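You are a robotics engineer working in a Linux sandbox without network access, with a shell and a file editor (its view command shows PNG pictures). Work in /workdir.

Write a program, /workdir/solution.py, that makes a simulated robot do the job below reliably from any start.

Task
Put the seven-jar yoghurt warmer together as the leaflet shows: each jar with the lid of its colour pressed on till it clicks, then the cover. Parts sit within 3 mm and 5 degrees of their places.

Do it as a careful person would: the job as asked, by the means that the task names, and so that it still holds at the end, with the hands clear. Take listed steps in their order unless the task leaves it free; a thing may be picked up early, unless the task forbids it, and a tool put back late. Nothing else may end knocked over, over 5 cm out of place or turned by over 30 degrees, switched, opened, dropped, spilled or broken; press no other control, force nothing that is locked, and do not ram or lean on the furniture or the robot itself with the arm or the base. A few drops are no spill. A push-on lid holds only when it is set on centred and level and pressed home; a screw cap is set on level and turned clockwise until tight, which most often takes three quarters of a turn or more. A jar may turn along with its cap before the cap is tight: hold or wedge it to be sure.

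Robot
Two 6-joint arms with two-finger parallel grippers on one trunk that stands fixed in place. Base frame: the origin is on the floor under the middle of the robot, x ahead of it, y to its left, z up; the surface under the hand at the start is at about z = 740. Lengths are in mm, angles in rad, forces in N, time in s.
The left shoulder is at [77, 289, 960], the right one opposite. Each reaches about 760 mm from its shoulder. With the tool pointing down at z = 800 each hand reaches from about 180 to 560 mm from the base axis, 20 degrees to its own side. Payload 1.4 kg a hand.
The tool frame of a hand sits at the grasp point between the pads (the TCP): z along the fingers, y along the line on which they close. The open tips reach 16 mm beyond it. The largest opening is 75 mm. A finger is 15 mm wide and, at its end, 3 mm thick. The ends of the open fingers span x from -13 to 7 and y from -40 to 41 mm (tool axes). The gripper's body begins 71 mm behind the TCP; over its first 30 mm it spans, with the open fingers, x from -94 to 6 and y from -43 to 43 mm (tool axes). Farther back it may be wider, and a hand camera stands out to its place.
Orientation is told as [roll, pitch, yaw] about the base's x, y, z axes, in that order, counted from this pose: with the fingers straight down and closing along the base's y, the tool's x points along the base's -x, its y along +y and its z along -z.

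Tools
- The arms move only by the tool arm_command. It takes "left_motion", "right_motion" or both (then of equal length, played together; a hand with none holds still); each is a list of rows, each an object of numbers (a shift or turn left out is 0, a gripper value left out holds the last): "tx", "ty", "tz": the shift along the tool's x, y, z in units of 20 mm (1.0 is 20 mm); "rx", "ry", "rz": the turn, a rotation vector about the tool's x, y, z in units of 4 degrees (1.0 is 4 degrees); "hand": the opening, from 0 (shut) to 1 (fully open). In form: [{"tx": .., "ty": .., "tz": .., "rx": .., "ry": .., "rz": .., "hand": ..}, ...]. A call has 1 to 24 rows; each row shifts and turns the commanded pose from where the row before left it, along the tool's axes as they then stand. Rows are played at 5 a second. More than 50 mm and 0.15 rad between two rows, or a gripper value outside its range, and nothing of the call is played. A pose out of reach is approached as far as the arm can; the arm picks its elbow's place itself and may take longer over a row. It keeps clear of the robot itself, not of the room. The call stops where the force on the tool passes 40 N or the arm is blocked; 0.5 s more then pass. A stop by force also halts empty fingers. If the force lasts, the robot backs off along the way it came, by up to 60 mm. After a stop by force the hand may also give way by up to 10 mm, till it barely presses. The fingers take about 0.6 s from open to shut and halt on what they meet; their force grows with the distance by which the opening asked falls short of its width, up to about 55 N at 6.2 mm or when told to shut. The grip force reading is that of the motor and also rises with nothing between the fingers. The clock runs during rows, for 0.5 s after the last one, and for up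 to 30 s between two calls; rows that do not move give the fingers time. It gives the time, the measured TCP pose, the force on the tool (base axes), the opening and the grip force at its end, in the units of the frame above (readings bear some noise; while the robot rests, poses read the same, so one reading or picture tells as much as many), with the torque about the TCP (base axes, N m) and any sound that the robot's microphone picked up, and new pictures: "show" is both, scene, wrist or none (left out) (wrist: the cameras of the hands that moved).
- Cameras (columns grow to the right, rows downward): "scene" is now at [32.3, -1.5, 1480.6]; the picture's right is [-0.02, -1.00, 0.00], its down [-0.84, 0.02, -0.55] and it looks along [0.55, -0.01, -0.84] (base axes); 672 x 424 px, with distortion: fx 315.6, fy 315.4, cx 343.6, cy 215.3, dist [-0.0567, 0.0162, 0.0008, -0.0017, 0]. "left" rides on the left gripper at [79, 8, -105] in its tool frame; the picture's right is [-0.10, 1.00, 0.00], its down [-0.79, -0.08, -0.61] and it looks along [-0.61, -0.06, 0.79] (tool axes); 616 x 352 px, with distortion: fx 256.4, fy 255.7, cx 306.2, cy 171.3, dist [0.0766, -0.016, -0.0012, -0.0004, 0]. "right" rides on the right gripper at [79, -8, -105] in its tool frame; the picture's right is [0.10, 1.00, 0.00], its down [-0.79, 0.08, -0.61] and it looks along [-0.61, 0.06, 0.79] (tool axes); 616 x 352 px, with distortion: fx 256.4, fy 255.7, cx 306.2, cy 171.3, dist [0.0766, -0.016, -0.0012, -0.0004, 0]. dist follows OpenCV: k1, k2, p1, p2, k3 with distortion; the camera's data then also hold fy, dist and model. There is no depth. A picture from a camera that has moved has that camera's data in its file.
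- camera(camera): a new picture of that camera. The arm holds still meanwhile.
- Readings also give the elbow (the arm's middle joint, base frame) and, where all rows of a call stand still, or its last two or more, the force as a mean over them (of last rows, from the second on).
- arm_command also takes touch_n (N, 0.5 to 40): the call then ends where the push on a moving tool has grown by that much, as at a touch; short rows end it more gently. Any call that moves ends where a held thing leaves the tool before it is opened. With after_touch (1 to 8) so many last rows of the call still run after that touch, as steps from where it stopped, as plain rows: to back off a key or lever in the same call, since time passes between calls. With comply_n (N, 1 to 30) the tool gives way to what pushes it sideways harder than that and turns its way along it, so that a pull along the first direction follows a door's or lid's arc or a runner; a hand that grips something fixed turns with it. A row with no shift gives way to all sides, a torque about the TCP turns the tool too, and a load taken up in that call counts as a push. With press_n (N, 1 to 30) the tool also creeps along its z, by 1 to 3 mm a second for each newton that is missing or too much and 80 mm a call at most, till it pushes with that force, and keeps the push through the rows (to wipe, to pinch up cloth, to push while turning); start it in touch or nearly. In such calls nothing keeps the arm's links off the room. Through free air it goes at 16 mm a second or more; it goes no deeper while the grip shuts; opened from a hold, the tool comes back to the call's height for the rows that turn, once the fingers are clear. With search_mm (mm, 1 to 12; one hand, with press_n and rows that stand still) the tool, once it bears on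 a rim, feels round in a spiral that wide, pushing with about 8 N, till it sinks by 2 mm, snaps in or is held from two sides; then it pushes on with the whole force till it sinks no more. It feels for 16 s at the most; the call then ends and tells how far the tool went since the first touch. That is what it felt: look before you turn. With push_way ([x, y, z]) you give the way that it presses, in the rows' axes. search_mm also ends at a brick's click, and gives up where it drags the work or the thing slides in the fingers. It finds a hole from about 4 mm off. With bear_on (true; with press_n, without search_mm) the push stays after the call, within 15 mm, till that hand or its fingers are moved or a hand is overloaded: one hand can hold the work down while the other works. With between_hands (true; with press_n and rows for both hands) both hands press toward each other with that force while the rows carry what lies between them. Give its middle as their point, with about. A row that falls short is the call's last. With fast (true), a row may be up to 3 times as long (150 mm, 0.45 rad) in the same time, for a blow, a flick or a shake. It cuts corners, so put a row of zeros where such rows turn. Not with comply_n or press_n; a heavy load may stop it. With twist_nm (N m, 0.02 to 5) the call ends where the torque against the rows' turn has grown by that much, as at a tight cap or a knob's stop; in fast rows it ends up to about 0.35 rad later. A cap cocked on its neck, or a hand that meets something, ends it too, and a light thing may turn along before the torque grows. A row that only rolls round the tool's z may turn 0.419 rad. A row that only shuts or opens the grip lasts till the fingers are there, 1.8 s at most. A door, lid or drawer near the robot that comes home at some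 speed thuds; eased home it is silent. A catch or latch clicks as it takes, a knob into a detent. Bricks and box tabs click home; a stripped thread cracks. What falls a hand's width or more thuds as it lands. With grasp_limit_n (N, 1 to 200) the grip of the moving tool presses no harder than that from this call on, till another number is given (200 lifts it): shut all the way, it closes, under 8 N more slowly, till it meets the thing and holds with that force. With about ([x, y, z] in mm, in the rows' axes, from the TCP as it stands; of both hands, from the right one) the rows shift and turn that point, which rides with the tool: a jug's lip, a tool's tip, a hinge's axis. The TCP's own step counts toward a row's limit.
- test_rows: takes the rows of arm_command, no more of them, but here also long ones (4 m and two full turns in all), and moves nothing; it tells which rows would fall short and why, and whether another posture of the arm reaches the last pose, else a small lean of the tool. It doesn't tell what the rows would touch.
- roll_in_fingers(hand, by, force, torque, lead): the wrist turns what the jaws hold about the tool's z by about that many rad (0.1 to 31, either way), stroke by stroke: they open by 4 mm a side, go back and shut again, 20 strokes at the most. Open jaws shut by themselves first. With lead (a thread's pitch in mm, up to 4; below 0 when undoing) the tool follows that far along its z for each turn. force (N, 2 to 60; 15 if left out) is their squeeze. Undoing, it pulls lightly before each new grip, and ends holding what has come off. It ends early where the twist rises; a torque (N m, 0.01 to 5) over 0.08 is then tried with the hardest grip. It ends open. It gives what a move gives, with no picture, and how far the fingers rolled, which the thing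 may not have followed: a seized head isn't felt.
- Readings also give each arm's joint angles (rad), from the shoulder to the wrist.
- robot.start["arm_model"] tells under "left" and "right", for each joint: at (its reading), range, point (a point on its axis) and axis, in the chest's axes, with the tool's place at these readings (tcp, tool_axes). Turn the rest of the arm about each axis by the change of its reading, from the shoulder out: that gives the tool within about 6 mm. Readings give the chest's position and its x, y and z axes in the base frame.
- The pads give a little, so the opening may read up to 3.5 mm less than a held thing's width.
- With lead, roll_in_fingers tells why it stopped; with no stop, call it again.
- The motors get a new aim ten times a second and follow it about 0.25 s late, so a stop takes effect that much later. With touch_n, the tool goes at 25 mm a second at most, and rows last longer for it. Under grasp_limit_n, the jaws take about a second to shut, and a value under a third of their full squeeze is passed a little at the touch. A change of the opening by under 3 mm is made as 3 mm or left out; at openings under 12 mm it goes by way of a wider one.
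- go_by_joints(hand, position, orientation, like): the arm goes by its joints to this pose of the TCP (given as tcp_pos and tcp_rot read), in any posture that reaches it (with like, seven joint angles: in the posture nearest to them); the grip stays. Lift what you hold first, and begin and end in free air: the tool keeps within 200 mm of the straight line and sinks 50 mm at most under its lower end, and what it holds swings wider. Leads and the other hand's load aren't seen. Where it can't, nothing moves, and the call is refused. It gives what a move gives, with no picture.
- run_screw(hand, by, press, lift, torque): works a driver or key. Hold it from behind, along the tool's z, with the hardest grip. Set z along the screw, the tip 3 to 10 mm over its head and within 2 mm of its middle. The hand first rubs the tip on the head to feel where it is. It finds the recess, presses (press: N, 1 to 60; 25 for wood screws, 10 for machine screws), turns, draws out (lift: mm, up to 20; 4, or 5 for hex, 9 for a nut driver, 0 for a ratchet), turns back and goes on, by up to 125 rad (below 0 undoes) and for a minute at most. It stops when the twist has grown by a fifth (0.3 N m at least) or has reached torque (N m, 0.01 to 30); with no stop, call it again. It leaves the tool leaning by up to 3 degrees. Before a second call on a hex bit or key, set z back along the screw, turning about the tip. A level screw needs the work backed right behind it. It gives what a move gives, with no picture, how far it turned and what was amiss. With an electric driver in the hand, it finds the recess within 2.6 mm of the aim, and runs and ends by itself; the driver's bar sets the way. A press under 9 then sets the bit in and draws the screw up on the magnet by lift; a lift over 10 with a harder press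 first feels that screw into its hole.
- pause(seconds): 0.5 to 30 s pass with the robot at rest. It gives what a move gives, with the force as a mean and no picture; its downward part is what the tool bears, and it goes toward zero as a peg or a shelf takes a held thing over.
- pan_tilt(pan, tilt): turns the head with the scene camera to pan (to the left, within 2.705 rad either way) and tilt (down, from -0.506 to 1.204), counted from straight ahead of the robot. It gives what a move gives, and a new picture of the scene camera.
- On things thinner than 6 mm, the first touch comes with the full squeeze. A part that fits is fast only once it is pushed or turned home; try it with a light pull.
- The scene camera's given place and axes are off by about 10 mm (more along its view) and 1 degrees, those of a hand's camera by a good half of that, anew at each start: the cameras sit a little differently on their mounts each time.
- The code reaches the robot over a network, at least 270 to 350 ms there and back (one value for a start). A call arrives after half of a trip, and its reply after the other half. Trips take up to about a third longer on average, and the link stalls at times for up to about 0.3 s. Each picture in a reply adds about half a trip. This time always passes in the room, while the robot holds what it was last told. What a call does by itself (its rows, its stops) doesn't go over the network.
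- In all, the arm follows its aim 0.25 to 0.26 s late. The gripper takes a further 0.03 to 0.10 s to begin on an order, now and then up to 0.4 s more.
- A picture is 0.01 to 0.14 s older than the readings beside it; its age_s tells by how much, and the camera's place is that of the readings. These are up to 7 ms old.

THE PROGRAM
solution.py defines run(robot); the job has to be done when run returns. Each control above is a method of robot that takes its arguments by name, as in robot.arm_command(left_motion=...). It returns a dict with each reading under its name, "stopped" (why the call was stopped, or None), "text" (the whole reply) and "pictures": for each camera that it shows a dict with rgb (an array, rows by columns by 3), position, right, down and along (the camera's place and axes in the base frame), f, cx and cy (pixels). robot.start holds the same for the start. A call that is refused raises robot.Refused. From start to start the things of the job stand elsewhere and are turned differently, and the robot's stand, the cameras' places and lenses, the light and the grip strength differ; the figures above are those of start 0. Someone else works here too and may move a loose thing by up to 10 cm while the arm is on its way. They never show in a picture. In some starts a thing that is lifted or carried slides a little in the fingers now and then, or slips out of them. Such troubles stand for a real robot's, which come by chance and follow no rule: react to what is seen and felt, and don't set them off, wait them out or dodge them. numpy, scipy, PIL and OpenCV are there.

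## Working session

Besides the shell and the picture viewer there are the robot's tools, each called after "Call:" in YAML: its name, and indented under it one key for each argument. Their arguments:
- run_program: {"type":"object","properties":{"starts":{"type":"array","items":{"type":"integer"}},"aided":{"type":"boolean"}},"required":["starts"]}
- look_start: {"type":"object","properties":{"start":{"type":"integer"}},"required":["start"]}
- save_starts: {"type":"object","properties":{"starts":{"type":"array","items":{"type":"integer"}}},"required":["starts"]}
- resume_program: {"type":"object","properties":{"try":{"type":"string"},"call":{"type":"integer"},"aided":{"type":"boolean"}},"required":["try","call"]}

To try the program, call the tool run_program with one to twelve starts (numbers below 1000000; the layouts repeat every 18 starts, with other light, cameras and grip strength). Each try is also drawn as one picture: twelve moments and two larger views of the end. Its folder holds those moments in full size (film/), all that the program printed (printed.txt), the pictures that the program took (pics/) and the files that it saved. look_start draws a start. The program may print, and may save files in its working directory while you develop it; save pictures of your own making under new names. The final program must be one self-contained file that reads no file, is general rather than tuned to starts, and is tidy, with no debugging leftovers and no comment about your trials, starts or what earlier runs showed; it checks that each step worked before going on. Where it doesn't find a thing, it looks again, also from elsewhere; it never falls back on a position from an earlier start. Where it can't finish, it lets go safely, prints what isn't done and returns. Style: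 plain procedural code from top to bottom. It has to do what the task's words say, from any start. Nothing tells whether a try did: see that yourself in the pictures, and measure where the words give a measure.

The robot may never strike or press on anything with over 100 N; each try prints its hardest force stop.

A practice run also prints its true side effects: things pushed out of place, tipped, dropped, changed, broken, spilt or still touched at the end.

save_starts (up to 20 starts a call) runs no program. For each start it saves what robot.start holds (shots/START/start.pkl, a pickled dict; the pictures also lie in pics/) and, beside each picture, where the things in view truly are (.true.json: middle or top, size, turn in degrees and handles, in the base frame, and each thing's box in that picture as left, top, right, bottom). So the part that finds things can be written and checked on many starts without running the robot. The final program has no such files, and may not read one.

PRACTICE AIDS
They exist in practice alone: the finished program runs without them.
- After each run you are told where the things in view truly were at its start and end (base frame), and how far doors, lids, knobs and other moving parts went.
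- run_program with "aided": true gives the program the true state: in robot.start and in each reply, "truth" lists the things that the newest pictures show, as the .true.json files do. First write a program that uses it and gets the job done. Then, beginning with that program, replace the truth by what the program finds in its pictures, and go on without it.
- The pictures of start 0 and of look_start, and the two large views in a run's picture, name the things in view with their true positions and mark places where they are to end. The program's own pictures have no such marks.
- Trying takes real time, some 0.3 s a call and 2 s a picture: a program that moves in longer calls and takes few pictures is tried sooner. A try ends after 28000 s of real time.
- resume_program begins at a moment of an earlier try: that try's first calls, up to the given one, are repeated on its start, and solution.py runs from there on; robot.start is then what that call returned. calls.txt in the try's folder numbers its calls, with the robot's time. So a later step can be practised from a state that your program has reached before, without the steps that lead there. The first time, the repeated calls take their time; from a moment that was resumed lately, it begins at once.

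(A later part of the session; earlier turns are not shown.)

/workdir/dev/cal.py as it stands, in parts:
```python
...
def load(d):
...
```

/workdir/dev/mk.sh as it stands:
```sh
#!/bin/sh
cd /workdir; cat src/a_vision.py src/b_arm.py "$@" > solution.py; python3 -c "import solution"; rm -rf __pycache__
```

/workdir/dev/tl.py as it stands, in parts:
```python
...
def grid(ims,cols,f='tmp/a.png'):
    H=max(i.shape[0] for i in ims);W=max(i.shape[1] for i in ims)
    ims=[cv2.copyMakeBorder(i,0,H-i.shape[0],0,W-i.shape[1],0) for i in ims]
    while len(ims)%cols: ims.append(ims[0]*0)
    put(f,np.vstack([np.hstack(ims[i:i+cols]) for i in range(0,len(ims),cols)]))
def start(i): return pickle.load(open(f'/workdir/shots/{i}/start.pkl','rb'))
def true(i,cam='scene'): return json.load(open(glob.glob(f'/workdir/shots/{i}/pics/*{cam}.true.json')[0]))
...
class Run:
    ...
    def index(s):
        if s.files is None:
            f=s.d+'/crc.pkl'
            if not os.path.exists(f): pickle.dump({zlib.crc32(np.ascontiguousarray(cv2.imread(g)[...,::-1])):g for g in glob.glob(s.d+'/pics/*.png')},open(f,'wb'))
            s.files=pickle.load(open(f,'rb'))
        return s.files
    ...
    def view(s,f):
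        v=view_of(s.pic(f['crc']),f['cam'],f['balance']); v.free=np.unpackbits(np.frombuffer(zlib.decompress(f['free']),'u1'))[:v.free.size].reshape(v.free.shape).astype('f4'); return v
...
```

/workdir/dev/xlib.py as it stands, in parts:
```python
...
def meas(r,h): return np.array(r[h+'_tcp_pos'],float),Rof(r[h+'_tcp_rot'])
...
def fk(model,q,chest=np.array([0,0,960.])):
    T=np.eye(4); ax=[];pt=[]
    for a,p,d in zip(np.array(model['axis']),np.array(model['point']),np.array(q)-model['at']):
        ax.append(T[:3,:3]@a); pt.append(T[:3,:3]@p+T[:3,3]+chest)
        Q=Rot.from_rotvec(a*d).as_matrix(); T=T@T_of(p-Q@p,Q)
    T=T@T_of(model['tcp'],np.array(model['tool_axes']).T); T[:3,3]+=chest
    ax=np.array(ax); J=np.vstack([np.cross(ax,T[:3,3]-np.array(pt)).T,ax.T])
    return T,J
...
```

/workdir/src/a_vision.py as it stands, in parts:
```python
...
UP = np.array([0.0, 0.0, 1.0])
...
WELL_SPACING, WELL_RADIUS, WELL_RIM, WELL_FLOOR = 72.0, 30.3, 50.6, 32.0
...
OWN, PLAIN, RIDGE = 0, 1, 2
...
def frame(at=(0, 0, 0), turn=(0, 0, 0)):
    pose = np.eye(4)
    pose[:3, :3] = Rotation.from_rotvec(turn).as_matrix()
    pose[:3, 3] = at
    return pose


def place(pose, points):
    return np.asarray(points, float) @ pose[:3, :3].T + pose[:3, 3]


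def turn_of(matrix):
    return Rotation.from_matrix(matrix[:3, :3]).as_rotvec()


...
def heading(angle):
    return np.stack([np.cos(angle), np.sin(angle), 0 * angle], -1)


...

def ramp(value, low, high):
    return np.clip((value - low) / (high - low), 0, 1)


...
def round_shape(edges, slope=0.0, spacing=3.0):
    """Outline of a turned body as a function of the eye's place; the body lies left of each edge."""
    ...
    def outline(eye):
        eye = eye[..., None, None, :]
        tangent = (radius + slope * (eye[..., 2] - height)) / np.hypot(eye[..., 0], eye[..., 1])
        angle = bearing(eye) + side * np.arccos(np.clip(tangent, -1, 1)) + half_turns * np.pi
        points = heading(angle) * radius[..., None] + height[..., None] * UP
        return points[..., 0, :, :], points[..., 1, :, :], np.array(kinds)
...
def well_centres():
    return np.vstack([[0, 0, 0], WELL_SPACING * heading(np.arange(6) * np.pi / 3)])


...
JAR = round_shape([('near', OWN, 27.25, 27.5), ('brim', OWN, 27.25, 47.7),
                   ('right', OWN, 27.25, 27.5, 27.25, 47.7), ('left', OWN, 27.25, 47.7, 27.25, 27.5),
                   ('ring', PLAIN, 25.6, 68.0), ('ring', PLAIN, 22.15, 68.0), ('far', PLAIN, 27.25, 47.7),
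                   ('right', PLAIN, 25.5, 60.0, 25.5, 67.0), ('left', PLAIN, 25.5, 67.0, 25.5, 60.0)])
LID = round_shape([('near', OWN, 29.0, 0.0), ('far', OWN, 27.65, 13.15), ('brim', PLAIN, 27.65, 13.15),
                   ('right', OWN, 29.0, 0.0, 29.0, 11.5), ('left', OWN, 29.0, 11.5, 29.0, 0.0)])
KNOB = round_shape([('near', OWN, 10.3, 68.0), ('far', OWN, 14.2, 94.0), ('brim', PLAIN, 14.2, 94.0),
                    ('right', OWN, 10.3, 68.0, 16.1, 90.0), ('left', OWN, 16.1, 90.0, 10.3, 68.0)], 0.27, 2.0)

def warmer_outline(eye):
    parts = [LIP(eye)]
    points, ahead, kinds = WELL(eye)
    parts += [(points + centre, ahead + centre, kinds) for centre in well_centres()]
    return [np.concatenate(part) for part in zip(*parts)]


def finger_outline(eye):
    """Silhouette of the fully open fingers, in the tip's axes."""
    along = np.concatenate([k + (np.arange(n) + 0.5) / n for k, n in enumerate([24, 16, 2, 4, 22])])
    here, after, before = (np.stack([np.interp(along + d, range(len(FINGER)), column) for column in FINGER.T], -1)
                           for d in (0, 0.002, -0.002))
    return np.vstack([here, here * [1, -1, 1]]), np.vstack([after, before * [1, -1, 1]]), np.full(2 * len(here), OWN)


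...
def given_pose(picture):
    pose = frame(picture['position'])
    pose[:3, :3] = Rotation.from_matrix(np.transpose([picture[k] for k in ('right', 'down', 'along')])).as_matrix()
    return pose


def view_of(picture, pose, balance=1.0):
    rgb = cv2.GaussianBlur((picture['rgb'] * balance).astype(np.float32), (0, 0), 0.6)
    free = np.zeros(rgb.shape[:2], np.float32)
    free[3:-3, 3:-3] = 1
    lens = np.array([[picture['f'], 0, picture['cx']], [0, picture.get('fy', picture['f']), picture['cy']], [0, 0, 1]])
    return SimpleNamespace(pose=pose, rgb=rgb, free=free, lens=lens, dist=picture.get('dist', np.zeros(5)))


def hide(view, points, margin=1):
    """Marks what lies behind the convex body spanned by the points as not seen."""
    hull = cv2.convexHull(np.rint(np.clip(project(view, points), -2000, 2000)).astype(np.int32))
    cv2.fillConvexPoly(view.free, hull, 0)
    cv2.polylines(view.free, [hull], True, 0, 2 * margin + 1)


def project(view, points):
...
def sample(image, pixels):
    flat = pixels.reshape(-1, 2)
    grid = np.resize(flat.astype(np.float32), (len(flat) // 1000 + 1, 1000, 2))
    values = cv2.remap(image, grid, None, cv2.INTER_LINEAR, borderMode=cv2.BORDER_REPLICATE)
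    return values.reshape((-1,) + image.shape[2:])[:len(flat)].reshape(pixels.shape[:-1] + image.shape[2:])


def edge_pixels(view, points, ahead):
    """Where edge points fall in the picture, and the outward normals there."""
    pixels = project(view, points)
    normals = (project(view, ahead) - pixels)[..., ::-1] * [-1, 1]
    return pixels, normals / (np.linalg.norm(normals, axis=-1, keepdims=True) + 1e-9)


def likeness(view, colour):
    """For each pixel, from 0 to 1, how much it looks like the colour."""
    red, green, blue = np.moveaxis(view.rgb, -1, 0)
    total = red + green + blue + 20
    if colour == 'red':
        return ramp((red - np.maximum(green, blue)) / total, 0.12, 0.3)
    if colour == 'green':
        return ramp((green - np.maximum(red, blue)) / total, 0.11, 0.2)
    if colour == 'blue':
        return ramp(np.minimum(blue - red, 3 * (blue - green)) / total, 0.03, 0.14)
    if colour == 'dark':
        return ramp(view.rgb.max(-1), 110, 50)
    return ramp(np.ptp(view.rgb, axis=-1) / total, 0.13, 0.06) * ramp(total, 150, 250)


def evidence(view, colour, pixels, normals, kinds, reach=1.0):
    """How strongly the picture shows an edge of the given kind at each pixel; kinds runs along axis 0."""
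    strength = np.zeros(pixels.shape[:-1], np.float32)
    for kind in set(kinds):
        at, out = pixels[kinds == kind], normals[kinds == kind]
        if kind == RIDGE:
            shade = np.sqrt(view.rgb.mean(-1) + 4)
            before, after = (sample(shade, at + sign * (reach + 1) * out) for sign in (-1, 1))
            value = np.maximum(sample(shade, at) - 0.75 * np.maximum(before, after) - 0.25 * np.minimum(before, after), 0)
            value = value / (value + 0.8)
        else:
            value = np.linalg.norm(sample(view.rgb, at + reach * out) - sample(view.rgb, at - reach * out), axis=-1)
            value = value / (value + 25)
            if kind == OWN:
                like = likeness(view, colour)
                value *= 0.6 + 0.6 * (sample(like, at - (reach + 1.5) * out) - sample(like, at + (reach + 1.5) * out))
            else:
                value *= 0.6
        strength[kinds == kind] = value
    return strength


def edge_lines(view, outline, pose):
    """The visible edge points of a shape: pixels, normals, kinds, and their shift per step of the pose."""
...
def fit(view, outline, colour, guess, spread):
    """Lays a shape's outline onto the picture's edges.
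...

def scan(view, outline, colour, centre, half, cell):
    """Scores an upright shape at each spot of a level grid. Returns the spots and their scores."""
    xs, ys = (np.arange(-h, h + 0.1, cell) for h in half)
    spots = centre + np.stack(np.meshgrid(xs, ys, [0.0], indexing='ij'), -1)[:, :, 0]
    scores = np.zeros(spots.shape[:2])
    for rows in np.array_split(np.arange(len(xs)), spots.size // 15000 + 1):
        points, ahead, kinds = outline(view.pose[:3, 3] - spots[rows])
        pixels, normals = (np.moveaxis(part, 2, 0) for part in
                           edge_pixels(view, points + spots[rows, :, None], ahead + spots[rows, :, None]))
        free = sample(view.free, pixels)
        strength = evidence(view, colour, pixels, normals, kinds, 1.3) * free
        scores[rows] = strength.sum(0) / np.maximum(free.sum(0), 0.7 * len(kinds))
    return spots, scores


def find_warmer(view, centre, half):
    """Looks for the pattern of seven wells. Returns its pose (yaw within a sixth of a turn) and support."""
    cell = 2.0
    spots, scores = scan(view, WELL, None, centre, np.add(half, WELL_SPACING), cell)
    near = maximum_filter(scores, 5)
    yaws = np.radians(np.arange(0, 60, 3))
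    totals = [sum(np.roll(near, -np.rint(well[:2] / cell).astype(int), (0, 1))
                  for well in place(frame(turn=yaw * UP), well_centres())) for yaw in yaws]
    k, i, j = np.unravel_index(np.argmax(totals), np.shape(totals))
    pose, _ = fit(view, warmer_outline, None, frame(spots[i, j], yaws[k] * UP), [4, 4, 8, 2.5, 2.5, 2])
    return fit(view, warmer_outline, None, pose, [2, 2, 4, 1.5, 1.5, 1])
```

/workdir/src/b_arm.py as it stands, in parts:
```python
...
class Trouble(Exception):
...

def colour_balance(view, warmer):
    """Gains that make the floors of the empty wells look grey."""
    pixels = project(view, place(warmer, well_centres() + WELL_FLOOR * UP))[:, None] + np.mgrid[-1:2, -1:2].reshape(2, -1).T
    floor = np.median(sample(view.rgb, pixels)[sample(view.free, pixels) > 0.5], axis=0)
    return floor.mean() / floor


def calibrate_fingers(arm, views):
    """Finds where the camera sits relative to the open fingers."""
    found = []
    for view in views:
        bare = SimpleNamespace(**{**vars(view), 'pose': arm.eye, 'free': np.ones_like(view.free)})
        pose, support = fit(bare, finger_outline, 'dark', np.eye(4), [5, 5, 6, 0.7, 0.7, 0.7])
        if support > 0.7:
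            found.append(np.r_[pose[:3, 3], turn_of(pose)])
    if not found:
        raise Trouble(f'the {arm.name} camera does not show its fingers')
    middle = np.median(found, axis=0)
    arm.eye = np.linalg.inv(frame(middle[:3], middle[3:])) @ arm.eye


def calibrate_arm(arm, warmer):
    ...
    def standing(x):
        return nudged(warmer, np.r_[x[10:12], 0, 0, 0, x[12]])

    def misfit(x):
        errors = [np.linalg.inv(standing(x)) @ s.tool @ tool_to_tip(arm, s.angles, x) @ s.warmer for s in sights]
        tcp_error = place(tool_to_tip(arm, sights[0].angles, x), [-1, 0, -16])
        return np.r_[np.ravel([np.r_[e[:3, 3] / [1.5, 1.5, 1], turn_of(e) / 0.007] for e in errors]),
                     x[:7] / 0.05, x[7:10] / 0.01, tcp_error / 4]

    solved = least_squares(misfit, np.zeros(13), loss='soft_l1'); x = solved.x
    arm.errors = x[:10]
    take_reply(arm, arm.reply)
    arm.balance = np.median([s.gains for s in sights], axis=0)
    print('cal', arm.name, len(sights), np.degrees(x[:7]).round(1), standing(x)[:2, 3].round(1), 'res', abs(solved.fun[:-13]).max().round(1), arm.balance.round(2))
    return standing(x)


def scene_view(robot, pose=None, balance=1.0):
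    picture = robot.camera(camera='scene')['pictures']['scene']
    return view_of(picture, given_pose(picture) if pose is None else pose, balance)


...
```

```bash
cd /workdir && head -c 3500 runs/011_start0/printed.txt; echo; head -c 2500 runs/003_start0/printed.txt; echo; cat dev/e7.py | tail -30
```

```text
d1 147.5 err [-0.9  0.2  0. ] rot [0.  0.2 0.1] F [2.4, 1.0, 0.9] gap 56.8  tip [ 588.9 -139.7  840.5]  | lid [585, -140, 842] tilt 1 [835, 849] | jar [586, -140, 806] tilt 0 [772, 840] 
d2 148.9 err [0.  0.6 0.3] rot [ 0.1 -0.   0.2] F [1.8, 0.7, 1.2] gap 56.8  tip [ 589.8 -139.3  836.8]  | lid [586, -140, 839] tilt 1 [832, 846] | jar [586, -140, 806] tilt 0 [772, 840] 
d3 150.3 err [0.7 0.  3.5] rot [ 0.1 -0.   0.1] F [-1.3, 0.2, 5.5] gap 56.8  tip [ 590.5 -139.9  836. ]  | lid [587, -140, 839] tilt 0 [832, 845] | jar [586, -140, 806] tilt 0 [772, 840] 
d4 151.7 err [0.5 0.3 6. ] rot [ 0.2 -0.3  0.1] F [-1.0, -0.5, 11.9] gap 56.8  tip [ 590.4 -139.6  834.5]  | lid [587, -140, 838] tilt 0 [832, 845] | jar [586, -140, 806] tilt 0 [772, 840] 
d5 153.1 err [-0.1  0.4  8.7] rot [ 0.2 -0.   0.1] F [-2.7, -0.4, 13.9] gap 56.8  tip [ 589.7 -139.5  833.2] ['heard: snap'] | lid [586, -140, 837] tilt 0 [831, 844] | jar [586, -140, 806] tilt 0 [772, 840] 
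d6 154.6 err [ 0.   0.3 12. ] rot [ 0.3 -0.1  0.1] F [-4.7, -1.2, 17.7] gap 56.8  tip [ 589.9 -139.5  832.5]  | lid [586, -140, 837] tilt 0 [831, 844] | jar [586, -140, 806] tilt 0 [772, 840] 
d7 156.0 err [-0.3  1.1 14.7] rot [ 0.4 -0.4  0.1] F [-8.5, -3.3, 21.6] gap 56.8  tip [ 589.6 -138.7  831.3]  | lid [586, -139, 838] tilt 1 [831, 844] | jar [586, -140, 806] tilt 1 [772, 840] 
d8 157.4 err [-0.3  0.9 17.9] rot [ 0.4 -0.5  0.1] F [-11.0, -3.0, 27.3] gap 56.8  tip [ 589.6 -138.9  830.5]  | lid [587, -139, 838] tilt 1 [831, 844] | jar [586, -140, 806] tilt 1 [772, 840] 
d9 158.8 err [-0.6  0.2 18. ] rot [ 0.3 -0.2  0.1] F [-10.9, -3.2, 27.4] gap 56.8  tip [ 589.3 -139.6  826.5]  | lid [587, -139, 838] tilt 1 [831, 845] | jar [586, -140, 806] tilt 1 [772, 841] 
d10 160.2 err [-0.4  0.3 19.9] rot [ 0.3 -0.2  0.1] F [-10.8, -2.6, 29.6] gap 56.8  tip [ 589.5 -139.5  824.4]  | lid [587, -139, 838] tilt 1 [830, 845] | jar [587, -140, 806] tilt 1 [771, 841] 
d11 161.6 err [ 2.7  1.8 22.9] rot [ 0.6 -1.2  0.1] F [-11.4, -4.8, 30.4] gap 56.8  tip [ 592.8 -138.   823.5]  | lid [591, -140, 838] tilt 4 [829, 847] | jar [589, -140, 806] tilt 4 [770, 843] , tilt: [-0.019, 0.993]
['stopped', 'text', 'time', "right joints allow a turn about the tool's z of", 'chest position', 'chest axes', 'head pan, tilt', 'truth', 'pictures']

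rest 163.4 err [3.2 2.6 2.3] rot [ 0.6 -1.   0.2] F [-2.4, -0.2, -0.7] gap 56.8  tip [ 593.2 -137.2  838.9]  | lid [590, -139, 842] tilt 5 [831, 852] | jar [587, -140, 810] tilt 5 [773, 847] 
open 165.2 err [0.  1.  0.8] rot [ 0.1 -0.   0.2] F [-2.0, -0.3, 0.3] gap 65.8  tip [ 589.8 -138.9  837.3]  | lid [584, -140, 837] tilt 0 [831, 844] | jar [584, -140, 806] tilt 0 [772, 840] 
up 166.6 err [-2.4 -0.1 -2.9] rot [-0.3  0.6  0.1] F [-1.5, -1.5, -2.2] gap 65.8  tip [ 587.3 -140.1  877.6]  | lid [584, -140, 837] tilt 0 [831, 844] | jar [584, -140, 806] tilt 0 [772, 840] 
L left t 2.3 cmd [ 250.  330. 1000.] err [ 1.1  0.7 -0.3] rot [ 0.4  -0.29 -0.11] F [0.4, -0.1, 0.2] gap 75.0 
time: 2.3
left_tcp_pos: [251.1, 330.7, 999.7]
left_tcp_rot: [0.007, -0.005, -0.002]
left_ft_force: [0.4, -0.1, 0.2]
left_moment: [0.03, 0.01, -0.01]
left_finger_gap: 75.0
left_gripper_force: 0.0
left_joint angles: [-0.126, -0.136, 0.0, 1.873, 1.398, 1.576, -0.127]
left_elbow: [44.0, 298.1, 1221.9]
right_tcp_pos: [239.9, -490.5, 972.0]
right_tcp_rot: [-0.007, -0.002, -0.004]
right_ft_force: [-0.3, -0.3, 0.2]
right_moment: [0.0, 0.03, -0.01]
right_finger_gap: 75.0
right_gripper_force: 0.1
right_joint angles: [-0.703, 0.079, 0.0, 1.775, 1.281, 1.576, -0.7]
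right_elbow: [91.0, -325.9, 1223.2]
left joints allow a turn about the tool's z of: [2.094, -2.269]
chest position: [0.1, 0.0, 960.0]
chest axes: [[1.0, 0.0, 0.0], [0.0, 1.0, 0.0], [0.0, 0.0, 1.0]]
head pan, tilt: [-0.019, 0.993]
['stopped', 'text', 'time', 'left_tcp_pos', 'left_tcp_rot', 'left_ft_force', 'left_moment', 'left_finger_gap', 'left_gripper_force', 'left_joint angles', 'left_elbow', 'right_tcp_pos', 'right_tcp_rot', 'right_ft_force', 'right_moment', 'right_finger_gap', 'right_gripper_force', 'right_joint angles', 'right_elbow', "left joints allow a turn about the tool's z of", 'chest position', 'chest axes', 'head pan, tilt', 'truth', 'pictures']
a right t 4.3 cmd [ 330. -400.  930.] err [-1.   0.3 -0.2] rot [ 0.23 -0.11  0.11] F [-1.6, 0.8, -0.9] gap 75.0 
b right t 5.9 cmd [ 400. -440.  900.] err [-2.  -0.5 -0.9] rot [ 0.14 -0.15  0.39] F [-2.9, 1.5, -0.4] gap 75.0 
b2 right t 7.5 cmd [ 450. -440.  880.] err [-0.9 -0.3 -1.7] rot [0.09 0.32 0.22] F [1.4, -0.3, 0.4] gap 75.0 
c right t 10.3 cmd [ 420. -200.  900.] err [ 0.   0.4 -0.4] rot [ 0.04 -0.11  0.28] F [-3.4, -0.6, -0.3] gap 75.0 
d right t 12.1 cmd [ 460. -140.  860.] err [ 1.5  0.  -0.4] rot [ 0.08 -0.22  0.4 ] F [-3.7, -1.8, -0.1] gap 75.0 
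e right t 13.5 cmd [ 480. -130.  830.] err [ 1.8  0.2 -0.5] rot [ 0.04 -0.11  0.28] F [-3.1, -1.7, 0.6] gap 75.0 
f right t 15.1 cmd [ 513. -122.  860.] err [-0.7  0.5 -2.2] rot [-0.04  0.1  -0.12] F [-1.5, 0.0, -0.2] gap 75.0 
g right t 16.6 cmd [ 513. -122.  860.] err [-0.1  0.4 -1.4] rot [0.06 0.13 0.16] F [3.1, 1.2, -0.1] gap 75.0 
h right t 18.4 cmd [ 580. -100.  860.] err [-0.3  0.8  0.4] rot [ 0.16 -0.14 -0.06] F [-5.5, -1.4, -0.6] gap 75.0 
g2 right t 20.0 cmd [ 513. -122.  860.] err [-0.8  0.5 -0.8] rot [-0.01  0.04  0.11] F [2.7, 0.9, -0.7] gap 75.0 
s right t 21.3 cmd [ 515. -12
def run(robot):
    init(robot); h='right'; up=np.array([0,0,1.]); W=np.array([586,-140,833.])
    try:
        T=tip(h); R=T[:3,:3]; P=T[:3,3]
        for k in range(1,12):
            r=tmove(h,P-up*(4*k+6),R,tag=f'd{k}',step=3,show='wrist'); truth(r,'red snap',W);truth(r,'red banded',W)
            if r['stopped'] or 'click' in r['text']: break
        print(r['text'].split('head pan')[-1]); print([k for k in r if not k.startswith(('left_','right_'))])
        r=tmove(h,P-up*14,R,tag='rest',still=2,show='wrist'); truth(r,'red snap',W);truth(r,'red banded',W)
        r=tmove(h,P-up*14,R,tag='open',still=2,hand=.88,show='wrist'); truth(r,'red snap',W);truth(r,'red banded',W)
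        r=tmove(h,P+up*30,R,tag='up',show='wrist'); truth(r,'red snap',W);truth(r,'red banded',W)
    finally:
        save()
```

```bash
cd /workdir && cat > tmp/m7.py <<'E'
import sys; sys.path.insert(0,'dev')
from xlib import *
np.set_printoptions(suppress=True,linewidth=160,precision=2)
for run in ['011','003']:
  L=pickle.load(open(f'runs/{run}_start0/log.pkl','rb')); M=L[0][1]['arm_model']['right']; D=[];Tq=[]
  for t,r,c in L[0:26]:
    if 'right_tcp_pos' not in r: continue
    q=np.array(r['right_joint angles']); T,J=fk(M,q); p,R=meas(r,'right')
    e=np.r_[c['right'][0]-p,Rot.from_matrix(c['right'][1]@R.T).as_rotvec()]; dq=np.linalg.pinv(J)@e
    tau=J[:3].T@np.array(r['right_ft_force'])/1000+J[3:].T@np.array(r['right_moment']); print(t.ljust(5),c['right'][0].round(1),np.delete(dq*1000,2).round(),np.delete(tau,2))
E
python3 tmp/m7.py; grep -v '^left\|^right\|^chest\|^head' runs/003_start0/printed.txt | sed -n 12,50p | cut -c1-130
```

```text
start [ 587.2 -141.1  861.7] [0. 0. 0. 0. 0. 0.] [ 0.03 -0.12 -0.41 -0.37 -0.02  0.01]
d1    [ 587.2 -141.1  851.7] [-0.  1. -0. -4.  2.  1.] [ 0.15 -0.69 -0.95 -0.6  -0.04 -0.01]
d2    [ 587.2 -141.1  847.7] [-0.  0.  0.  0.  3.  1.] [ 0.09 -0.87 -0.96 -0.56 -0.03 -0.01]
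d3    [ 587.2 -141.1  843.7] [  1.   1.  12. -12.   3.   1.] [ 0.28 -2.75 -1.44 -0.14 -0.12  0.08]
d4    [ 587.2 -141.1  839.7] [ 1.  9.  5. -9.  3.  0.] [-0.11 -6.12 -3.51 -0.64  0.09 -0.02]
d5    [ 587.2 -141.1  835.7] [  1.  11.  15. -24.   4.   0.] [ 0.22 -6.92 -3.64 -0.37 -0.1   0.06]
d6    [ 587.2 -141.1  831.7] [  1.  16.  18. -31.   5.   1.] [ 0.13 -8.63 -4.22 -0.14 -0.04  0.03]
d7    [ 587.2 -141.1  827.7] [ -1.  23.  15. -30.   4.  -1.] [ -0.33 -10.32  -4.4    0.38   0.1   -0.03]
d8    [ 587.2 -141.1  823.7] [ -1.  30.  14. -34.   4.  -0.] [  0.21 -12.91  -5.45   0.57  -0.04   0.02]
d9    [ 587.2 -141.1  819.7] [  1.  28.  20. -42.   5.   0.] [  0.08 -12.96  -5.48   0.54  -0.02   0.03]
d10   [ 587.2 -141.1  815.7] [  1.  30.  25. -49.   5.   0.] [  0.41 -14.12  -6.23   0.3   -0.12   0.02]
d11   [ 587.2 -141.1  811.7] [ -1.  35.  22. -34.   4.  -0.] [ -0.57 -14.54  -6.28   0.33   0.03  -0.05]
rest  [ 587.2 -141.1  847.7] [-1.  5. -7. 23.  6.  0.] [ 0.28  0.53  0.79  0.49 -0.08  0.03]
open  [ 587.2 -141.1  847.7] [-1.  0.  2. -2.  3.  1.] [ 0.17 -0.02  0.38  0.35 -0.07  0.02]
up    [ 587.2 -141.1  891.7] [-1. -3. -2. -7. -1.  0.] [-0.53  1.27  1.16  0.58  0.15 -0.06]
start [ 239.9 -490.4  972. ] [0. 0. 0. 0. 0. 0.] [-0.17 -0.09 -0.09 -0.02  0.11 -0.02]
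L     [ 239.9 -490.4  972. ] [ 0. -0.  0. -0.  0.  0.] [-0.12 -0.03 -0.01  0.04  0.1  -0.  ]
a     [ 330. -400.  930.] [ 2.  5. -6.  2.  4.  4.] [ 0.12  0.29  0.69  0.39 -0.06 -0.02]
b     [ 400. -440.  900.] [  4.   8. -16.   9.   3.  10.] [ 0.11  0.35  1.02  0.78 -0.06  0.02]
b2    [ 450. -440.  880.] [ 1. -4. -0. -2.  1.  5.] [ 0.1  -0.25 -0.52 -0.33 -0.04 -0.02]
c     [ 420. -200.  900.] [-1.  1. -3.  4.  0.  4.] [ 0.13  0.26  0.97  0.76 -0.06  0.02]
d     [ 460. -140.  860.] [ 0. -2.  4.  3. -0.  7.] [-0.1   0.49  1.15  1.02  0.03 -0.05]
e     [ 480. -130.  830.] [ 1. -8. 14. -4. -0.  5.] [-0.13  0.19  0.8   0.87  0.06 -0.08]
f     [ 513. -122.  860.] [-1. -1. -6.  6. -1. -3.] [ 0.31  0.22  0.42  0.33 -0.12 -0.01]
g     [ 513. -122.  860.] [ 0. -3.  0.  2.  3.  2.] [-0.01 -0.24 -0.97 -0.72  0.01 -0.  ]
h     [ 580. -100.  860.] [-1.  4. -7.  6.  0. -3.] [ 0.36  0.87  1.64  1.34 -0.08  0.03]
g2    [ 513. -122.  860.] [-2.  1. -4.  3.  0.  0.] [-0.06  0.07 -0.65 -0.58 -0.   -0.  ]
s     [ 515. -122.  860.] [ 0.  4. -5.  5.  2.  0.] [-0.13  0.35  0.41  0.21  0.03  0.01]
s     [ 517. -122.  860.] [ 1.  5. -6.  7.  2.  0.] [-0.24  0.59  0.84  0.45  0.08 -0.  ]
s     [ 519. -122.  860.] [  1.   7. -10.   8.   1.  -1.] [-0.03 -0.53 -0.19  0.07  0.04  0.03]
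s     [ 521. -122.  860.] [ 1.  4. -5.  7. -0. -0.] [ 0.29  0.65  1.41  0.95 -0.14  0.05]
s     [ 523. -122.  860.] [ 1.  2. -1.  4. -2. -3.] [-0.44  0.21  0.52  0.35  0.14 -0.04]
s     [ 521. -122.  860.] [ 1.  1. -3.  2. -0. -1.] [ 0.19 -0.24 -0.87 -0.67 -0.1   0.04]
s     [ 519. -122.  860.] [ 2. -3.  2. -1.  1.  1.] [ 0.08 -0.17 -0.44 -0.31 -0.04  0.04]
s     [ 517. -122.  860.] [ 2. -4.  2. -2.  1.  1.] [-0.29 -0.   -0.5  -0.43  0.08 -0.01]
s     [ 515. -122.  860.] [ 2. -1. -1.  1.  2.  3.] [ 0.18 -0.2  -0.74 -0.57 -0.07  0.  ]
s     [ 513. -122.  860.] [-0. -1. -2. -1.  2.  3.] [ 0.15 -0.26 -0.76 -0.54 -0.06  0.04]
s     [ 513. -120.  860.] [ 1.  2. -8.  2.  4.  4.] [ 0.23 -0.12 -0.52 -0.4  -0.07  0.02]
s     [ 513. -118.  860.] [ 0.  5. -7.  3.  4.  4.] [-0.5   0.37  0.37  0.16  0.18 -0.03]
s     [ 513. -116.  860.] [  0.   6. -10.   5.   4.   4.] [-0.12  0.11  0.34  0.25  0.06 -0.05]
s     [ 513. -114.  860.] [-1.  4. -5.  4.  2.  1.] [ 0.14  0.17  0.36  0.26 -0.07  0.02]
h right t 18.4 cmd [ 580. -100.  860.] err [-0.3  0.8  0.4] rot [ 0.16 -0.14 -0.06] F [-5.5, -1.4, -0.6] gap 75.0 
g2 right t 20.0 cmd [ 513. -122.  860.] err [-0.8  0.5 -0.8] rot [-0.01  0.04  0.11] F [2.7, 0.9, -0.7] gap 75.0 
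s right t 21.3 cmd [ 515. -122.  860.] err [-0.2  0.2  0.4] rot [ 0.16 -0.14  0.05] F [-0.6, -0.5, -0.6] gap 75.0 
s right t 22.3 cmd [ 517. -122.  860.] err [0.1 0.1 0.8] rot [ 0.2  -0.25  0.05] F [-1.6, -1.1, -1.0] gap 75.0 
s right t 23.3 cmd [ 519. -122.  860.] err [-0.5 -0.2  0.9] rot [ 0.2  -0.25 -0.06] F [-0.6, -0.2, 1.3] gap 75.0 
s right t 24.4 cmd [ 521. -122.  860.] err [ 0.6 -0.6  0.6] rot [ 0.1  -0.29 -0.12] F [-4.0, -0.9, -0.6] gap 75.0 
s right t 25.4 cmd [ 523. -122.  860.] err [ 1.  -0.1  1.1] rot [ 0.1  -0.29 -0.23] F [-1.2, -1.4, -0.2] gap 75.0 
s right t 26.4 cmd [ 521. -122.  860.] err [-0.1 -0.7 -0.2] rot [ 0.01 -0.02 -0.12] F [2.6, 1.4, -0.1] gap 75.0 
s right t 27.5 cmd [ 519. -122.  860.] err [ 0.5 -0.9 -0.6] rot [-0.03  0.09 -0.06] F [1.2, 0.7, 0.1] gap 75.0 
s right t 28.5 cmd [ 517. -122.  860.] err [ 0.1 -0.8 -1.4] rot [-0.07  0.2  -0.  ] F [2.1, 0.2, -0.4] gap 75.0 
s right t 29.6 cmd [ 515. -122.  860.] err [ 0.  -0.8 -0.9] rot [-0.03  0.09  0.11] F [2.2, 1.2, -0.1] gap 75.0 
s right t 30.6 cmd [ 513. -122.  860.] err [-0.9 -0.1 -1.1] rot [-0.07  0.2   0.23] F [2.1, 1.2, 0.1] gap 75.0 
s right t 31.6 cmd [ 513. -120.  860.] err [-1.7 -0.6 -1.3] rot [0.02 0.23 0.28] F [1.5, 1.1, -0.1] gap 75.0 
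s right t 32.7 cmd [ 513. -118.  860.] err [-1.   0.1  0.5] rot [ 0.12 -0.04  0.28] F [-0.1, -1.1, -0.7] gap 75.0 
s right t 33.7 cmd [ 513. -116.  860.] err [-1.4 -0.1  0.3] rot [ 0.12 -0.04  0.28] F [-0.9, -0.7, 0.0] gap 75.0 
s right t 34.7 cmd [ 513. -114.  860.] err [-0.4  0.6  0.7] rot [ 0.16 -0.14  0.16] F [-1.0, -0.1, -0.1] gap 75.0 
s right t 35.8 cmd [ 513. -116.  860.] err [-0.2  1.   1.2] rot [ 0.16 -0.14  0.05] F [1.4, 0.8, 0.8] gap 75.0 
s right t 36.9 cmd [ 513. -118.  860.] err [-0.4  0.5 -0.2] rot [ 0.1   0.02 -0.06] F [0.8, -0.2, -0.6] gap 75.0 
s right t 37.9 cmd [ 513. -120.  860.] err [-1.5 -0.9 -1.2] rot [-0.03  0.09 -0.23] F [2.6, 0.2, -0.2] gap 75.0 
s right t 39.0 cmd [ 513. -122.  860.] err [-0.2 -0.8 -0.5] rot [-0.09 -0.05 -0.23] F [3.7, 1.0, -0.6] gap 75.0 
s right t 40.0 cmd [ 513. -122.  862.] err [-0.8 -0.3 -1.3] rot [-0.09 -0.05 -0.17] F [-0.1, 0.5, -0.3] gap 75.0 
s right t 41.0 cmd [ 513. -122.  864.] err [ 0.5 -0.3 -1.7] rot [-0.07 -0.1  -0.23] F [0.2, 0.0, -1.0] gap 75.0 
s right t 42.1 cmd [ 513. -122.  866.] err [ 0.8 -0.5 -0.7] rot [-0.07 -0.1  -0.23] F [-1.7, 0.1, -0.5] gap 75.0 
s right t 43.1 cmd [ 513. -122.  868.] err [ 0.5 -0.5 -1. ] rot [-0.07 -0.1  -0.23] F [0.1, 0.7, -1.0] gap 75.0 
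s right t 44.2 cmd [ 513. -122.  866.] err [-0.6 -0.8 -0.6] rot [-0.04 -0.03 -0.26] F [-0.1, 0.3, -0.3] gap 75.0 
s right t 45.2 cmd [ 513. -122.  864.] err [-0.4 -0.3  0.9] rot [-0.05 -0.16 -0.17] F [0.8, 0.6, 0.6] gap 75.0 
s right t 46.3 cmd [ 513. -122.  862.] err [-0.4 -0.5  1.2] rot [-0.05 -0.16 -0.17] F [1.4, 0.1, 0.7] gap 75.0 
s right t 47.3 cmd [ 513. -122.  860.] err [-1.  -0.7  0.6] rot [-0.13  0.06 -0.17] F [-3.0, -0.1, 0.4] gap 75.0 
shut right t 49.6 cmd [ 513. -122.  860.] err [ 0.  -0.3  1. ] rot [-0.18 -0.09  0.12] F [-1.0, -0.9, 0.4] gap 0.0 
half right t 51.8 cmd [ 513. -122.  860.] err [ 0.  -0.4  1. ] rot [-0.12 -0.12  0.14] F [0.0, -0.2, -0.2] gap 38.0 
a right t 55.2 cmd [ 330. -400.  930.] err [-1.  -0.2 -0.8] rot [-0.11 -0.11 -0.11] F [-1.2, 0.4, -0.3] gap 75.0 
la left t 57.3 cmd [400. 330. 930.] err [0.3 1.6 1.2] rot [ 0.23 -0.   -0.23] F [-3.3, 0.0, -1.5] gap 75.0 
lb left t 59.0 cmd [480. 330. 890.] err [-0.7 -0.3  1.2] rot [ 0.    0.03 -0.23] F [-0.4, 0.6, -0.6] gap 75.0 
lc left t 61.2 cmd [380. 450. 860.] err [-3.1 -0.3 -0.6] rot [-0.22 -0.08  0.11] F [-2.4, -1.2, 0.1] gap 75.0 
```

```bash
cd /workdir && python3 - <<'E'
s=open('src/a_vision.py').read()
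a=s.index("def scan("); b=s.index("def find_warmer")
s=s[:a]+'''def scan(view, outline, colour, centre, half, cell):
    """Scores an upright shape at each spot of a level grid. Returns the spots and their scores.

    With a colour the score is that colour's contrast across the outline, without one the strength of its edges.
    """
    xs, ys = (np.arange(-h, h + 0.1, cell) for h in half)
    spots = centre + np.stack(np.meshgrid(xs, ys, [0.0], indexing='ij'), -1)[:, :, 0]
    scores = np.zeros(spots.shape[:2])
    like = likeness(view, colour) if colour else None
    for rows in np.array_split(np.arange(len(xs)), spots.size // 15000 + 1):
        points, ahead, kinds = outline(view.pose[:3, 3] - spots[rows])
        used = np.flatnonzero(kinds == OWN)[::3] if colour else np.arange(len(kinds))
        pixels, normals = (np.moveaxis(part, 2, 0) for part in
                           edge_pixels(view, *(edge[:, :, used] + spots[rows, :, None] for edge in (points, ahead))))
        free = sample(view.free, pixels)
        if colour:
            contrast = (sample(like, pixels - 1.8 * normals) - sample(like, pixels + 1.8 * normals)) * free
            scores[rows] = np.sort(contrast, 0)[:len(used) * 3 // 4].mean(0)
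        else:
            strength = evidence(view, None, pixels, normals, kinds, 1.3) * free
            scores[rows] = strength.sum(0) / np.maximum(free.sum(0), 0.7 * len(kinds))
    return spots, scores


'''+s[b:]
s=s.replace("            if kind == OWN:\n","            if kind == OWN and colour:\n")
s=s.replace('''    return ramp(np.ptp(view.rgb, axis=-1) / total, 0.13, 0.06) * ramp(total, 150, 250)
''','''    if colour == 'bright':
        return ramp(view.rgb.min(-1) / cv2.GaussianBlur(view.rgb.max(-1) + 5, (0, 0), 12), 0.5, 1.1)
    return ramp(np.ptp(view.rgb, axis=-1) / total, 0.15, 0.06) * ramp(total, 150, 250)
''')
s=s.replace("LID = round_shape(","""GLASS = round_shape([('near', OWN, 27.0, 0.0), ('far', OWN, 25.6, 68.0),
                     ('right', OWN, 27.0, 0.0, 27.0, 60.0), ('left', OWN, 27.0, 60.0, 27.0, 0.0)])
LID = round_shape(""")
open('src/a_vision.py','w').write(s)
E
cat > tmp/m8.py <<'E'
import sys; sys.path.insert(0,'dev')
from tl import *
exec(open('src/b_arm.py').read())
W=pickle.load(open('tmp/sw.pkl','rb')); S=[]
for i in range(18): S.append((i,start(i)['pictures']['scene'],W[i],true(i)['things']))
for d in sorted(glob.glob('runs/013_*')):
    o=pickle.load(open(d+'/log.pkl','rb')); p=o['scene']['pictures']['scene']; S.append((d[-2:],p,find_warmer(view_of(p,given_pose(p)),np.array([480.,0,740]),(170,330))[0],o['scene']['truth']))
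R={}
for i,p,Wp,T in S:
    v=view_of(p,given_pose(p)); v=view_of(p,given_pose(p),colour_balance(v,Wp))
    w=[t for t in T if t['name']=='jar warmer'][0]; v.pose[:3,3]+=np.r_[w['centre'][:2],740]-Wp[:3,3]; t0=time.time()
    done=[(np.array(w['centre'][:2]),120)]
    for key,O,col,r in[('cover',KNOB,'blue',117),('red snap',LID,'red',29),('green snap',LID,'green',29),('white snap',LID,'bright',29),('red banded',JAR,'red',27),('green banded',JAR,'green',27),('white banded',GLASS,'white',27)]:
        sp,sc=scan(v,O,col,np.array([440,-40,750.]),[240,640],5)
        tr=np.array([t['centre'][:2] for t in T if key in t['name']]+[[0,0]]); pk=(sc==maximum_filter(sc,7))&(sc>0); P=sp[pk][:,:2]; Sc=sc[pk]
        done+=[(c,r) for c in tr]
        far=np.all([np.linalg.norm(P-c,axis=1)>r+rr-12 for c,rr in done],0)
        d=np.linalg.norm(P[:,None]-tr[:-1],axis=-1)
        e=R.setdefault(key,dict(t=[],f=[],e=[]))
        for k in range(len(tr)-1):
            if tr[k,1]<0 or isinstance(i,str):
                j=np.argmax(Sc*(d[:,k]<30)); e['t'].append(Sc[j]*(d[j,k]<30)); e['e'].append(d[j,k])
        e['f'].append((Sc[far].max(initial=0),P[far][Sc[far].argmax()].tolist() if far.any() else 0,i))
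print(time.time()-t0)
for k,e in R.items(): print(k,'true',np.percentile(e['t'],[0,5,50]),'err',np.percentile(e['e'],[50,100]),'false',[(round(a,2),b,c) for a,b,c in sorted(e['f'],key=lambda x:-x[0])[:4]])
E
python3 tmp/m8.py 2>&1 | sed 's/np.float64//g'
```

```text
2.896932363510132
cover true [0.88 0.9  0.94] err [ 9.92 19.42] false [((0.51), [660.0, -560.0], 13), ((0.5), [660.0, -560.0], '13'), ((0.37), [680.0, -600.0], 16), ((0.33), [455.0, 565.0], 't5')]
red snap true [0.66 0.72 0.95] err [ 7.11 19.7 ] false [((0.26), [635.0, -350.0], 14), ((0.25), [635.0, -355.0], 16), ((0.25), [635.0, -365.0], 8), ((0.24), [630.0, -360.0], 5)]
green snap true [0.38 0.5  0.87] err [ 8.72 22.09] false [((0.07), [535.0, -360.0], 8), ((0.06), [645.0, -445.0], 10), ((0.06), [625.0, -440.0], 5), ((0.06), [625.0, -440.0], 't5')]
white snap true [0.52 0.53 0.62] err [10.05 21.93] false [((0.42), [675.0, 125.0], 10), ((0.42), [215.0, -670.0], '13'), ((0.36), [600.0, 5.0], 4), ((0.28), [660.0, 125.0], 3)]
red banded true [0.26 0.3  0.38] err [ 5.1  15.52] false [((0.07), [460.0, 575.0], 15), ((0.06), [450.0, 525.0], 16), ((0.05), [680.0, 525.0], 14), ((0.05), [250.0, 530.0], 't2')]
green banded true [0.05 0.09 0.16] err [ 5.1  11.66] false [((0.02), [665.0, -305.0], 7), ((0.02), [660.0, -565.0], 0), ((0.01), [675.0, -400.0], 2), ((0.01), [665.0, -515.0], 9)]
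white banded true [0.23 0.24 0.37] err [ 5.39 12.21] false [((0.49), [625.0, 600.0], '13'), ((0.47), [635.0, 575.0], '12'), ((0.43), [655.0, 565.0], 't5'), ((0.4), [650.0, -450.0], 4)]
```

```bash
cd /workdir && sed -i "s|/ total, 0.11, 0.2)|/ total, 0.06, 0.2)|" src/a_vision.py && python3 - <<'E'
s=open('tmp/m8.py').read()
s=s.replace("np.array([440,-40,750.]),[240,640]","np.array([455,-30,750.]),[225,615]")
s=s.replace("        done+=[(c,r) for c in tr]","""        if 'white' in key:
            keep=Sc>.12; P,Sc=P[keep],Sc[keep]; O2=JAR if 'banded' in key else LID
            pts,ah,kk=O2(v.pose[:3,3]-np.c_[P,P[:,0]*0+750])
            if MODE==1: Sc=np.array([scan(v,O2,None,np.r_[q,750],[6,6],2)[1].max() for q in P])*Sc*4
            if MODE==2: Sc=np.array([fit(v,O2,'white',frame(np.r_[q,750]),[4,4,1,0,0,0])[1] for q in P])*Sc*2
        done+=[(c,r) for c in tr]""").replace("R={}","R={}; MODE=int(sys.argv[1])")
s=s.replace("        for k in range(len(tr)-1):","        if not len(P): continue\n        for k in range(len(tr)-1):")
s=s.replace("e['f'].append((Sc[far].max(initial=0),","e.setdefault('r',[]).append(Sc[far].max(initial=0)/max(e['t'][-1] if e['t'] else 1,1e-3)); e['f'].append((Sc[far].max(initial=0),").replace("'false',","'ratio',np.sort(e['r'])[-3:],'false',")
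open('tmp/m8.py','w').write(s)
E
(python3 tmp/m8.py 0 > tmp/o0 &  python3 tmp/m8.py 1 > tmp/o1; python3 tmp/m8.py 2 > tmp/o2; wait) 2>&1; (cat tmp/o0; grep white tmp/o1 tmp/o2) | sed 's/np.float64//g'
```

```text
3.219862699508667
cover true [0.88 0.9  0.94] err [ 9.92 19.42] ratio [0.37 0.51 0.54] false [((0.51), [660.0, -560.0], 13), ((0.5), [660.0, -560.0], '13'), ((0.37), [680.0, -600.0], 16), ((0.33), [455.0, 565.0], 't5')]
red snap true [0.66 0.72 0.95] err [ 7.11 19.7 ] ratio [0.26 0.26 0.26] false [((0.26), [635.0, -350.0], 14), ((0.25), [635.0, -355.0], 16), ((0.25), [635.0, -365.0], 8), ((0.24), [630.0, -360.0], 5)]
green snap true [0.49 0.59 0.82] err [ 7.34 22.09] ratio [0.15 0.15 0.17] false [((0.12), [535.0, -360.0], 8), ((0.11), [675.0, -510.0], 2), ((0.11), [655.0, -270.0], 14), ((0.1), [675.0, -510.0], 't2')]
white snap true [0.52 0.53 0.62] err [10.05 21.93] ratio [0.49 0.58 0.78] false [((0.42), [675.0, 125.0], 10), ((0.36), [600.0, 5.0], 4), ((0.28), [660.0, 125.0], 3), ((0.27), [440.0, 460.0], 2)]
red banded true [0.26 0.3  0.38] err [ 5.1  15.52] ratio [0.11 0.12 0.18] false [((0.07), [460.0, 575.0], 15), ((0.06), [450.0, 525.0], 16), ((0.05), [680.0, 525.0], 14), ((0.05), [250.0, 530.0], 't2')]
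green banded true [0.1  0.13 0.21] err [ 5.1  11.66] ratio [0.38 0.47 0.54] false [((0.06), [670.0, -395.0], 2), ((0.06), [665.0, -305.0], 7), ((0.06), [670.0, -400.0], 't2'), ((0.05), [660.0, -495.0], 16)]
white banded true [0.23 0.24 0.37] err [ 5.39 12.21] ratio [1.38 1.53 1.67] false [((0.47), [635.0, 575.0], '12'), ((0.43), [655.0, 565.0], 't5'), ((0.4), [650.0, -450.0], 4), ((0.38), [610.0, 585.0], '13')]
tmp/o1:white snap true [0.92 0.97 1.12] err [10.05 21.93] ratio [0.35 0.53 0.63] false [((0.6), [600.0, 5.0], 4), ((0.58), [675.0, 125.0], 10), ((0.39), [440.0, 460.0], 2), ((0.38), [590.0, -20.0], 14)]
tmp/o1:white banded true [0.31 0.34 0.51] err [ 5.39 12.21] ratio [0.99 1.15 1.24] false [((0.41), [675.0, 145.0], 13), ((0.41), [650.0, -450.0], 4), ((0.41), [655.0, 565.0], 't5'), ((0.4), [635.0, 575.0], '12')]
tmp/o2:white snap true [0.48 0.58 0.69] err [10.05 21.93] ratio [0.33 0.38 0.78] false [((0.38), [675.0, 125.0], 10), ((0.31), [600.0, 5.0], 4), ((0.26), [665.0, 205.0], 2), ((0.21), [595.0, 150.0], 1)]
tmp/o2:white banded true [0.24 0.26 0.39] err [ 5.39 12.21] ratio [0.67 0.77 0.91] false [((0.23), [675.0, 145.0], 13), ((0.22), [635.0, 575.0], '12'), ((0.22), [655.0, 565.0], 't5'), ((0.19), [650.0, -455.0], 8)]
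```

```bash
cd /workdir && python3 - <<'E'
s=open('src/a_vision.py').read()
s=s.replace("""            contrast = (sample(like, pixels - 1.8 * normals) - sample(like, pixels + 1.8 * normals)) * free
""","""            aside = normals * 5 * view.lens[0, 0] / np.linalg.norm(spots[rows] - view.pose[:3, 3], axis=-1)[..., None]
            contrast = (sample(like, pixels - aside) - sample(like, pixels + aside)) * free
""")
a=s.index("def warmer_outline"); 
s=s[:a]+'''# opaque: radius, foot and top of the part that blocks the view; grip, width: where the finger ends hold it
JARS = SimpleNamespace(name='jar', outline=JAR, radius=27.3, height=68.0, opaque=(27.25, 27.5, 47.7), grip=42.0, width=53.0)
LIDS = SimpleNamespace(name='lid', outline=LID, radius=29.0, height=13.2, opaque=(29.0, 0.0, 12.5), grip=4.3, width=57.0)
COVER = SimpleNamespace(name='cover', outline=KNOB, radius=117.0, height=94.0, opaque=(14.0, 68.0, 94.0), grip=77.0, width=31.0)


'''+s[a:]
a=s.index("def finger_outline")
s=s[:a]+'''def in_sight(outline, at, things):
    """The outline standing at a place among things, without the edges that they hide."""
    def visible(eye):
        points, ahead, kinds = outline(eye - at)
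        points, ahead, seen = points + at, ahead + at, np.ones(len(kinds), bool)
        for thing in things:
            radius, foot, top = thing.kind.opaque
            start, way = points - thing.at, eye - points
            enter, leave = (np.clip((z - start[:, 2]) / way[:, 2], 0, 1) for z in (foot, top - 0.3))
            nearest = np.clip(-(start * way)[:, :2].sum(1) / (way[:, :2] ** 2).sum(1), enter, leave)
            seen &= (leave <= enter) | (apart(start + nearest[:, None] * way, 0) > radius - 0.7)
        return points[seen], ahead[seen], kinds[seen]
    return visible


def filled_warmer(things):
    parts = [in_sight(warmer_outline, 0, things)] + [in_sight(thing.kind.outline, thing.at, things) for thing in things]
    return lambda eye: [np.concatenate(column) for column in zip(*(part(eye) for part in parts))]


'''+s[a:]
s=s.replace('''def ramp(''','''def apart(first, second):
    """Level distance."""
    return np.linalg.norm(np.subtract(first, second)[..., :2], axis=-1)


def lean(pose, upright=np.eye(4)):
    """Degrees between the z axes of two poses."""
    return np.degrees(np.arccos(min(pose[:3, 2] @ upright[:3, 2], 1)))


def ramp(''',1)
s+='''

def locate(view, thing, guess, spread, outline=None):
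    """The pose of a thing that is expected near the guess, or None where the picture does not show it there."""
    outline = outline or thing.kind.outline
    pose, support = fit(view, outline, thing.colour, guess, spread)
    if max(spread[:3]) > 4:
        pose, support = fit(view, outline, thing.colour, pose, np.minimum(spread, 2))
    pixels, normals, kinds, _ = edge_lines(view, outline, pose)
    inside = (pixels - 3 * normals)[kinds == OWN]
    if support < 0.45 or len(pixels) < 30:
        return None
    return pose if len(inside) < 10 or sample(likeness(view, thing.colour), inside).mean() > 0.35 else None


def colour_balance(view, warmer):
    """Gains that make the floors of the empty wells look grey."""
    pixels = project(view, place(warmer, well_centres() + WELL_FLOOR * UP))[:, None] + np.mgrid[-1:2, -1:2].reshape(2, -1).T
    floor = np.median(sample(view.rgb, pixels)[sample(view.free, pixels) > 0.5], axis=0)
    return floor.mean() / floor


def label_yaw(view, warmer):
    """The direction of the well that is next to the warmer's blue label, or None."""
    yaws = turn_of(warmer)[2] + np.arange(6) * np.pi / 3
    patch = 120 * heading(yaws[:, None, None] + np.linspace(-0.25, 0.25, 9)[:, None]) + np.arange(8, 36, 4)[:, None] * UP
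    blue = sample(likeness(view, 'blue'), project(view, warmer[:3, 3] + patch)).mean((1, 2))
    return yaws[blue.argmax()] if blue.max() > 0.04 + 2 * np.sort(blue)[-2] else None
'''
open('src/a_vision.py','w').write(s)
s=open('src/b_arm.py').read()
s=s[:s.index("\n\ndef scene_view")]+"\n"
a=s.index("def colour_balance"); b=s.index("def calibrate_fingers"); s=s[:a]+s[b:]
s=s.replace('''    solved = least_squares(misfit, np.zeros(13), loss='soft_l1'); x = solved.x
    arm.errors = x[:10]''','''    solved = least_squares(misfit, np.zeros(13), loss='soft_l1').x
    arm.errors = solved[:10]''')
a=s.index("    print('cal'"); s=s[:a]+"    return standing(solved)\n"
open('src/b_arm.py','w').write(s)
E
cat > tmp/m9.py <<'E'
import sys; sys.path.insert(0,'dev')
from tl import *
W=pickle.load(open('tmp/sw.pkl','rb')); S=[]
for i in range(18): S.append((i,start(i)['pictures']['scene'],W[i],true(i)['things']))
for i,p,Wp,T in S:
    v=view_of(p,given_pose(p)); v=view_of(p,given_pose(p),colour_balance(v,Wp)); w=[t for t in T if t['name']=='jar warmer'][0]
    yaws = turn_of(Wp)[2] + np.arange(6) * np.pi / 3
    patch = 120 * heading(yaws[:, None, None] + np.linspace(-0.25, 0.25, 9)[:, None]) + np.arange(8, 36, 4)[:, None] * UP
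    blue = sample(likeness(v, 'blue'), project(v, Wp[:3, 3] + patch)).mean((1, 2))
    y=label_yaw(v,Wp); print(i,np.sort(blue)[-2:],None if y is None else round((np.degrees(y)-w['yaw'])%360),end=' | ')
E
python3 tmp/m9.py
```

```text
0 [0.   0.62] 269 | 1 [0.   0.19] 270 | 2 [0.   0.09] 269 | 3 [0.   0.22] 270 | 4 [0.   0.29] 270 | 5 [0.   0.37] 268 | 6 [0.   0.34] 268 | 7 [0.   0.54] 270 | 8 [0.  0.6] 270 | 9 [0.   0.62] 270 | 10 [0.   0.55] 270 | 11 [0.  0.5] 270 | 12 [0.   0.46] 271 | 13 [0.   0.68] 270 | 14 [0.   0.23] 271 | 15 [0.   0.52] 269 | 16 [0.   0.31] 270 | 17 [0.   0.61] 269 | 
```

```bash
cd /workdir && sed -i "s|3 \* (blue - green)) / total, 0.03, 0.14)|3 * (blue - green)) / total, 0.01, 0.12)|" src/a_vision.py && python3 tmp/m9.py && cat > tmp/m10.py <<'E'
import sys; sys.path.insert(0,'dev')
from tl import *
W=pickle.load(open('tmp/sw.pkl','rb')); ims=[]
for i in (1,2,3,14):
    p=start(i)['pictures']['scene']; v=view_of(p,given_pose(p)); v=view_of(p,given_pose(p),colour_balance(v,W[i]))
    ims.append(cv2.resize(cv2.getRectSubPix(np.clip(v.rgb,0,255).astype('u1'),(100,100),tuple(project(v,W[i][:3,3]+30*UP))),None,fx=3,fy=3,interpolation=cv2.INTER_CUBIC))
grid(ims,4)
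E
rm -f tmp/a.png; python3 tmp/m10.py
```

```text
0 [0.   0.66] 269 | 1 [0.   0.22] 270 | 2 [0.   0.11] 269 | 3 [0.   0.26] 270 | 4 [0.   0.32] 270 | 5 [0.   0.41] 268 | 6 [0.   0.37] 268 | 7 [0.   0.57] 270 | 8 [0.   0.63] 270 | 9 [0.   0.67] 270 | 10 [0.   0.62] 270 | 11 [0.   0.55] 270 | 12 [0.   0.53] 271 | 13 [0.   0.74] 270 | 14 [0.   0.26] 271 | 15 [0.   0.57] 269 | 16 [0.   0.35] 270 | 17 [0.   0.65] 269 | 
```

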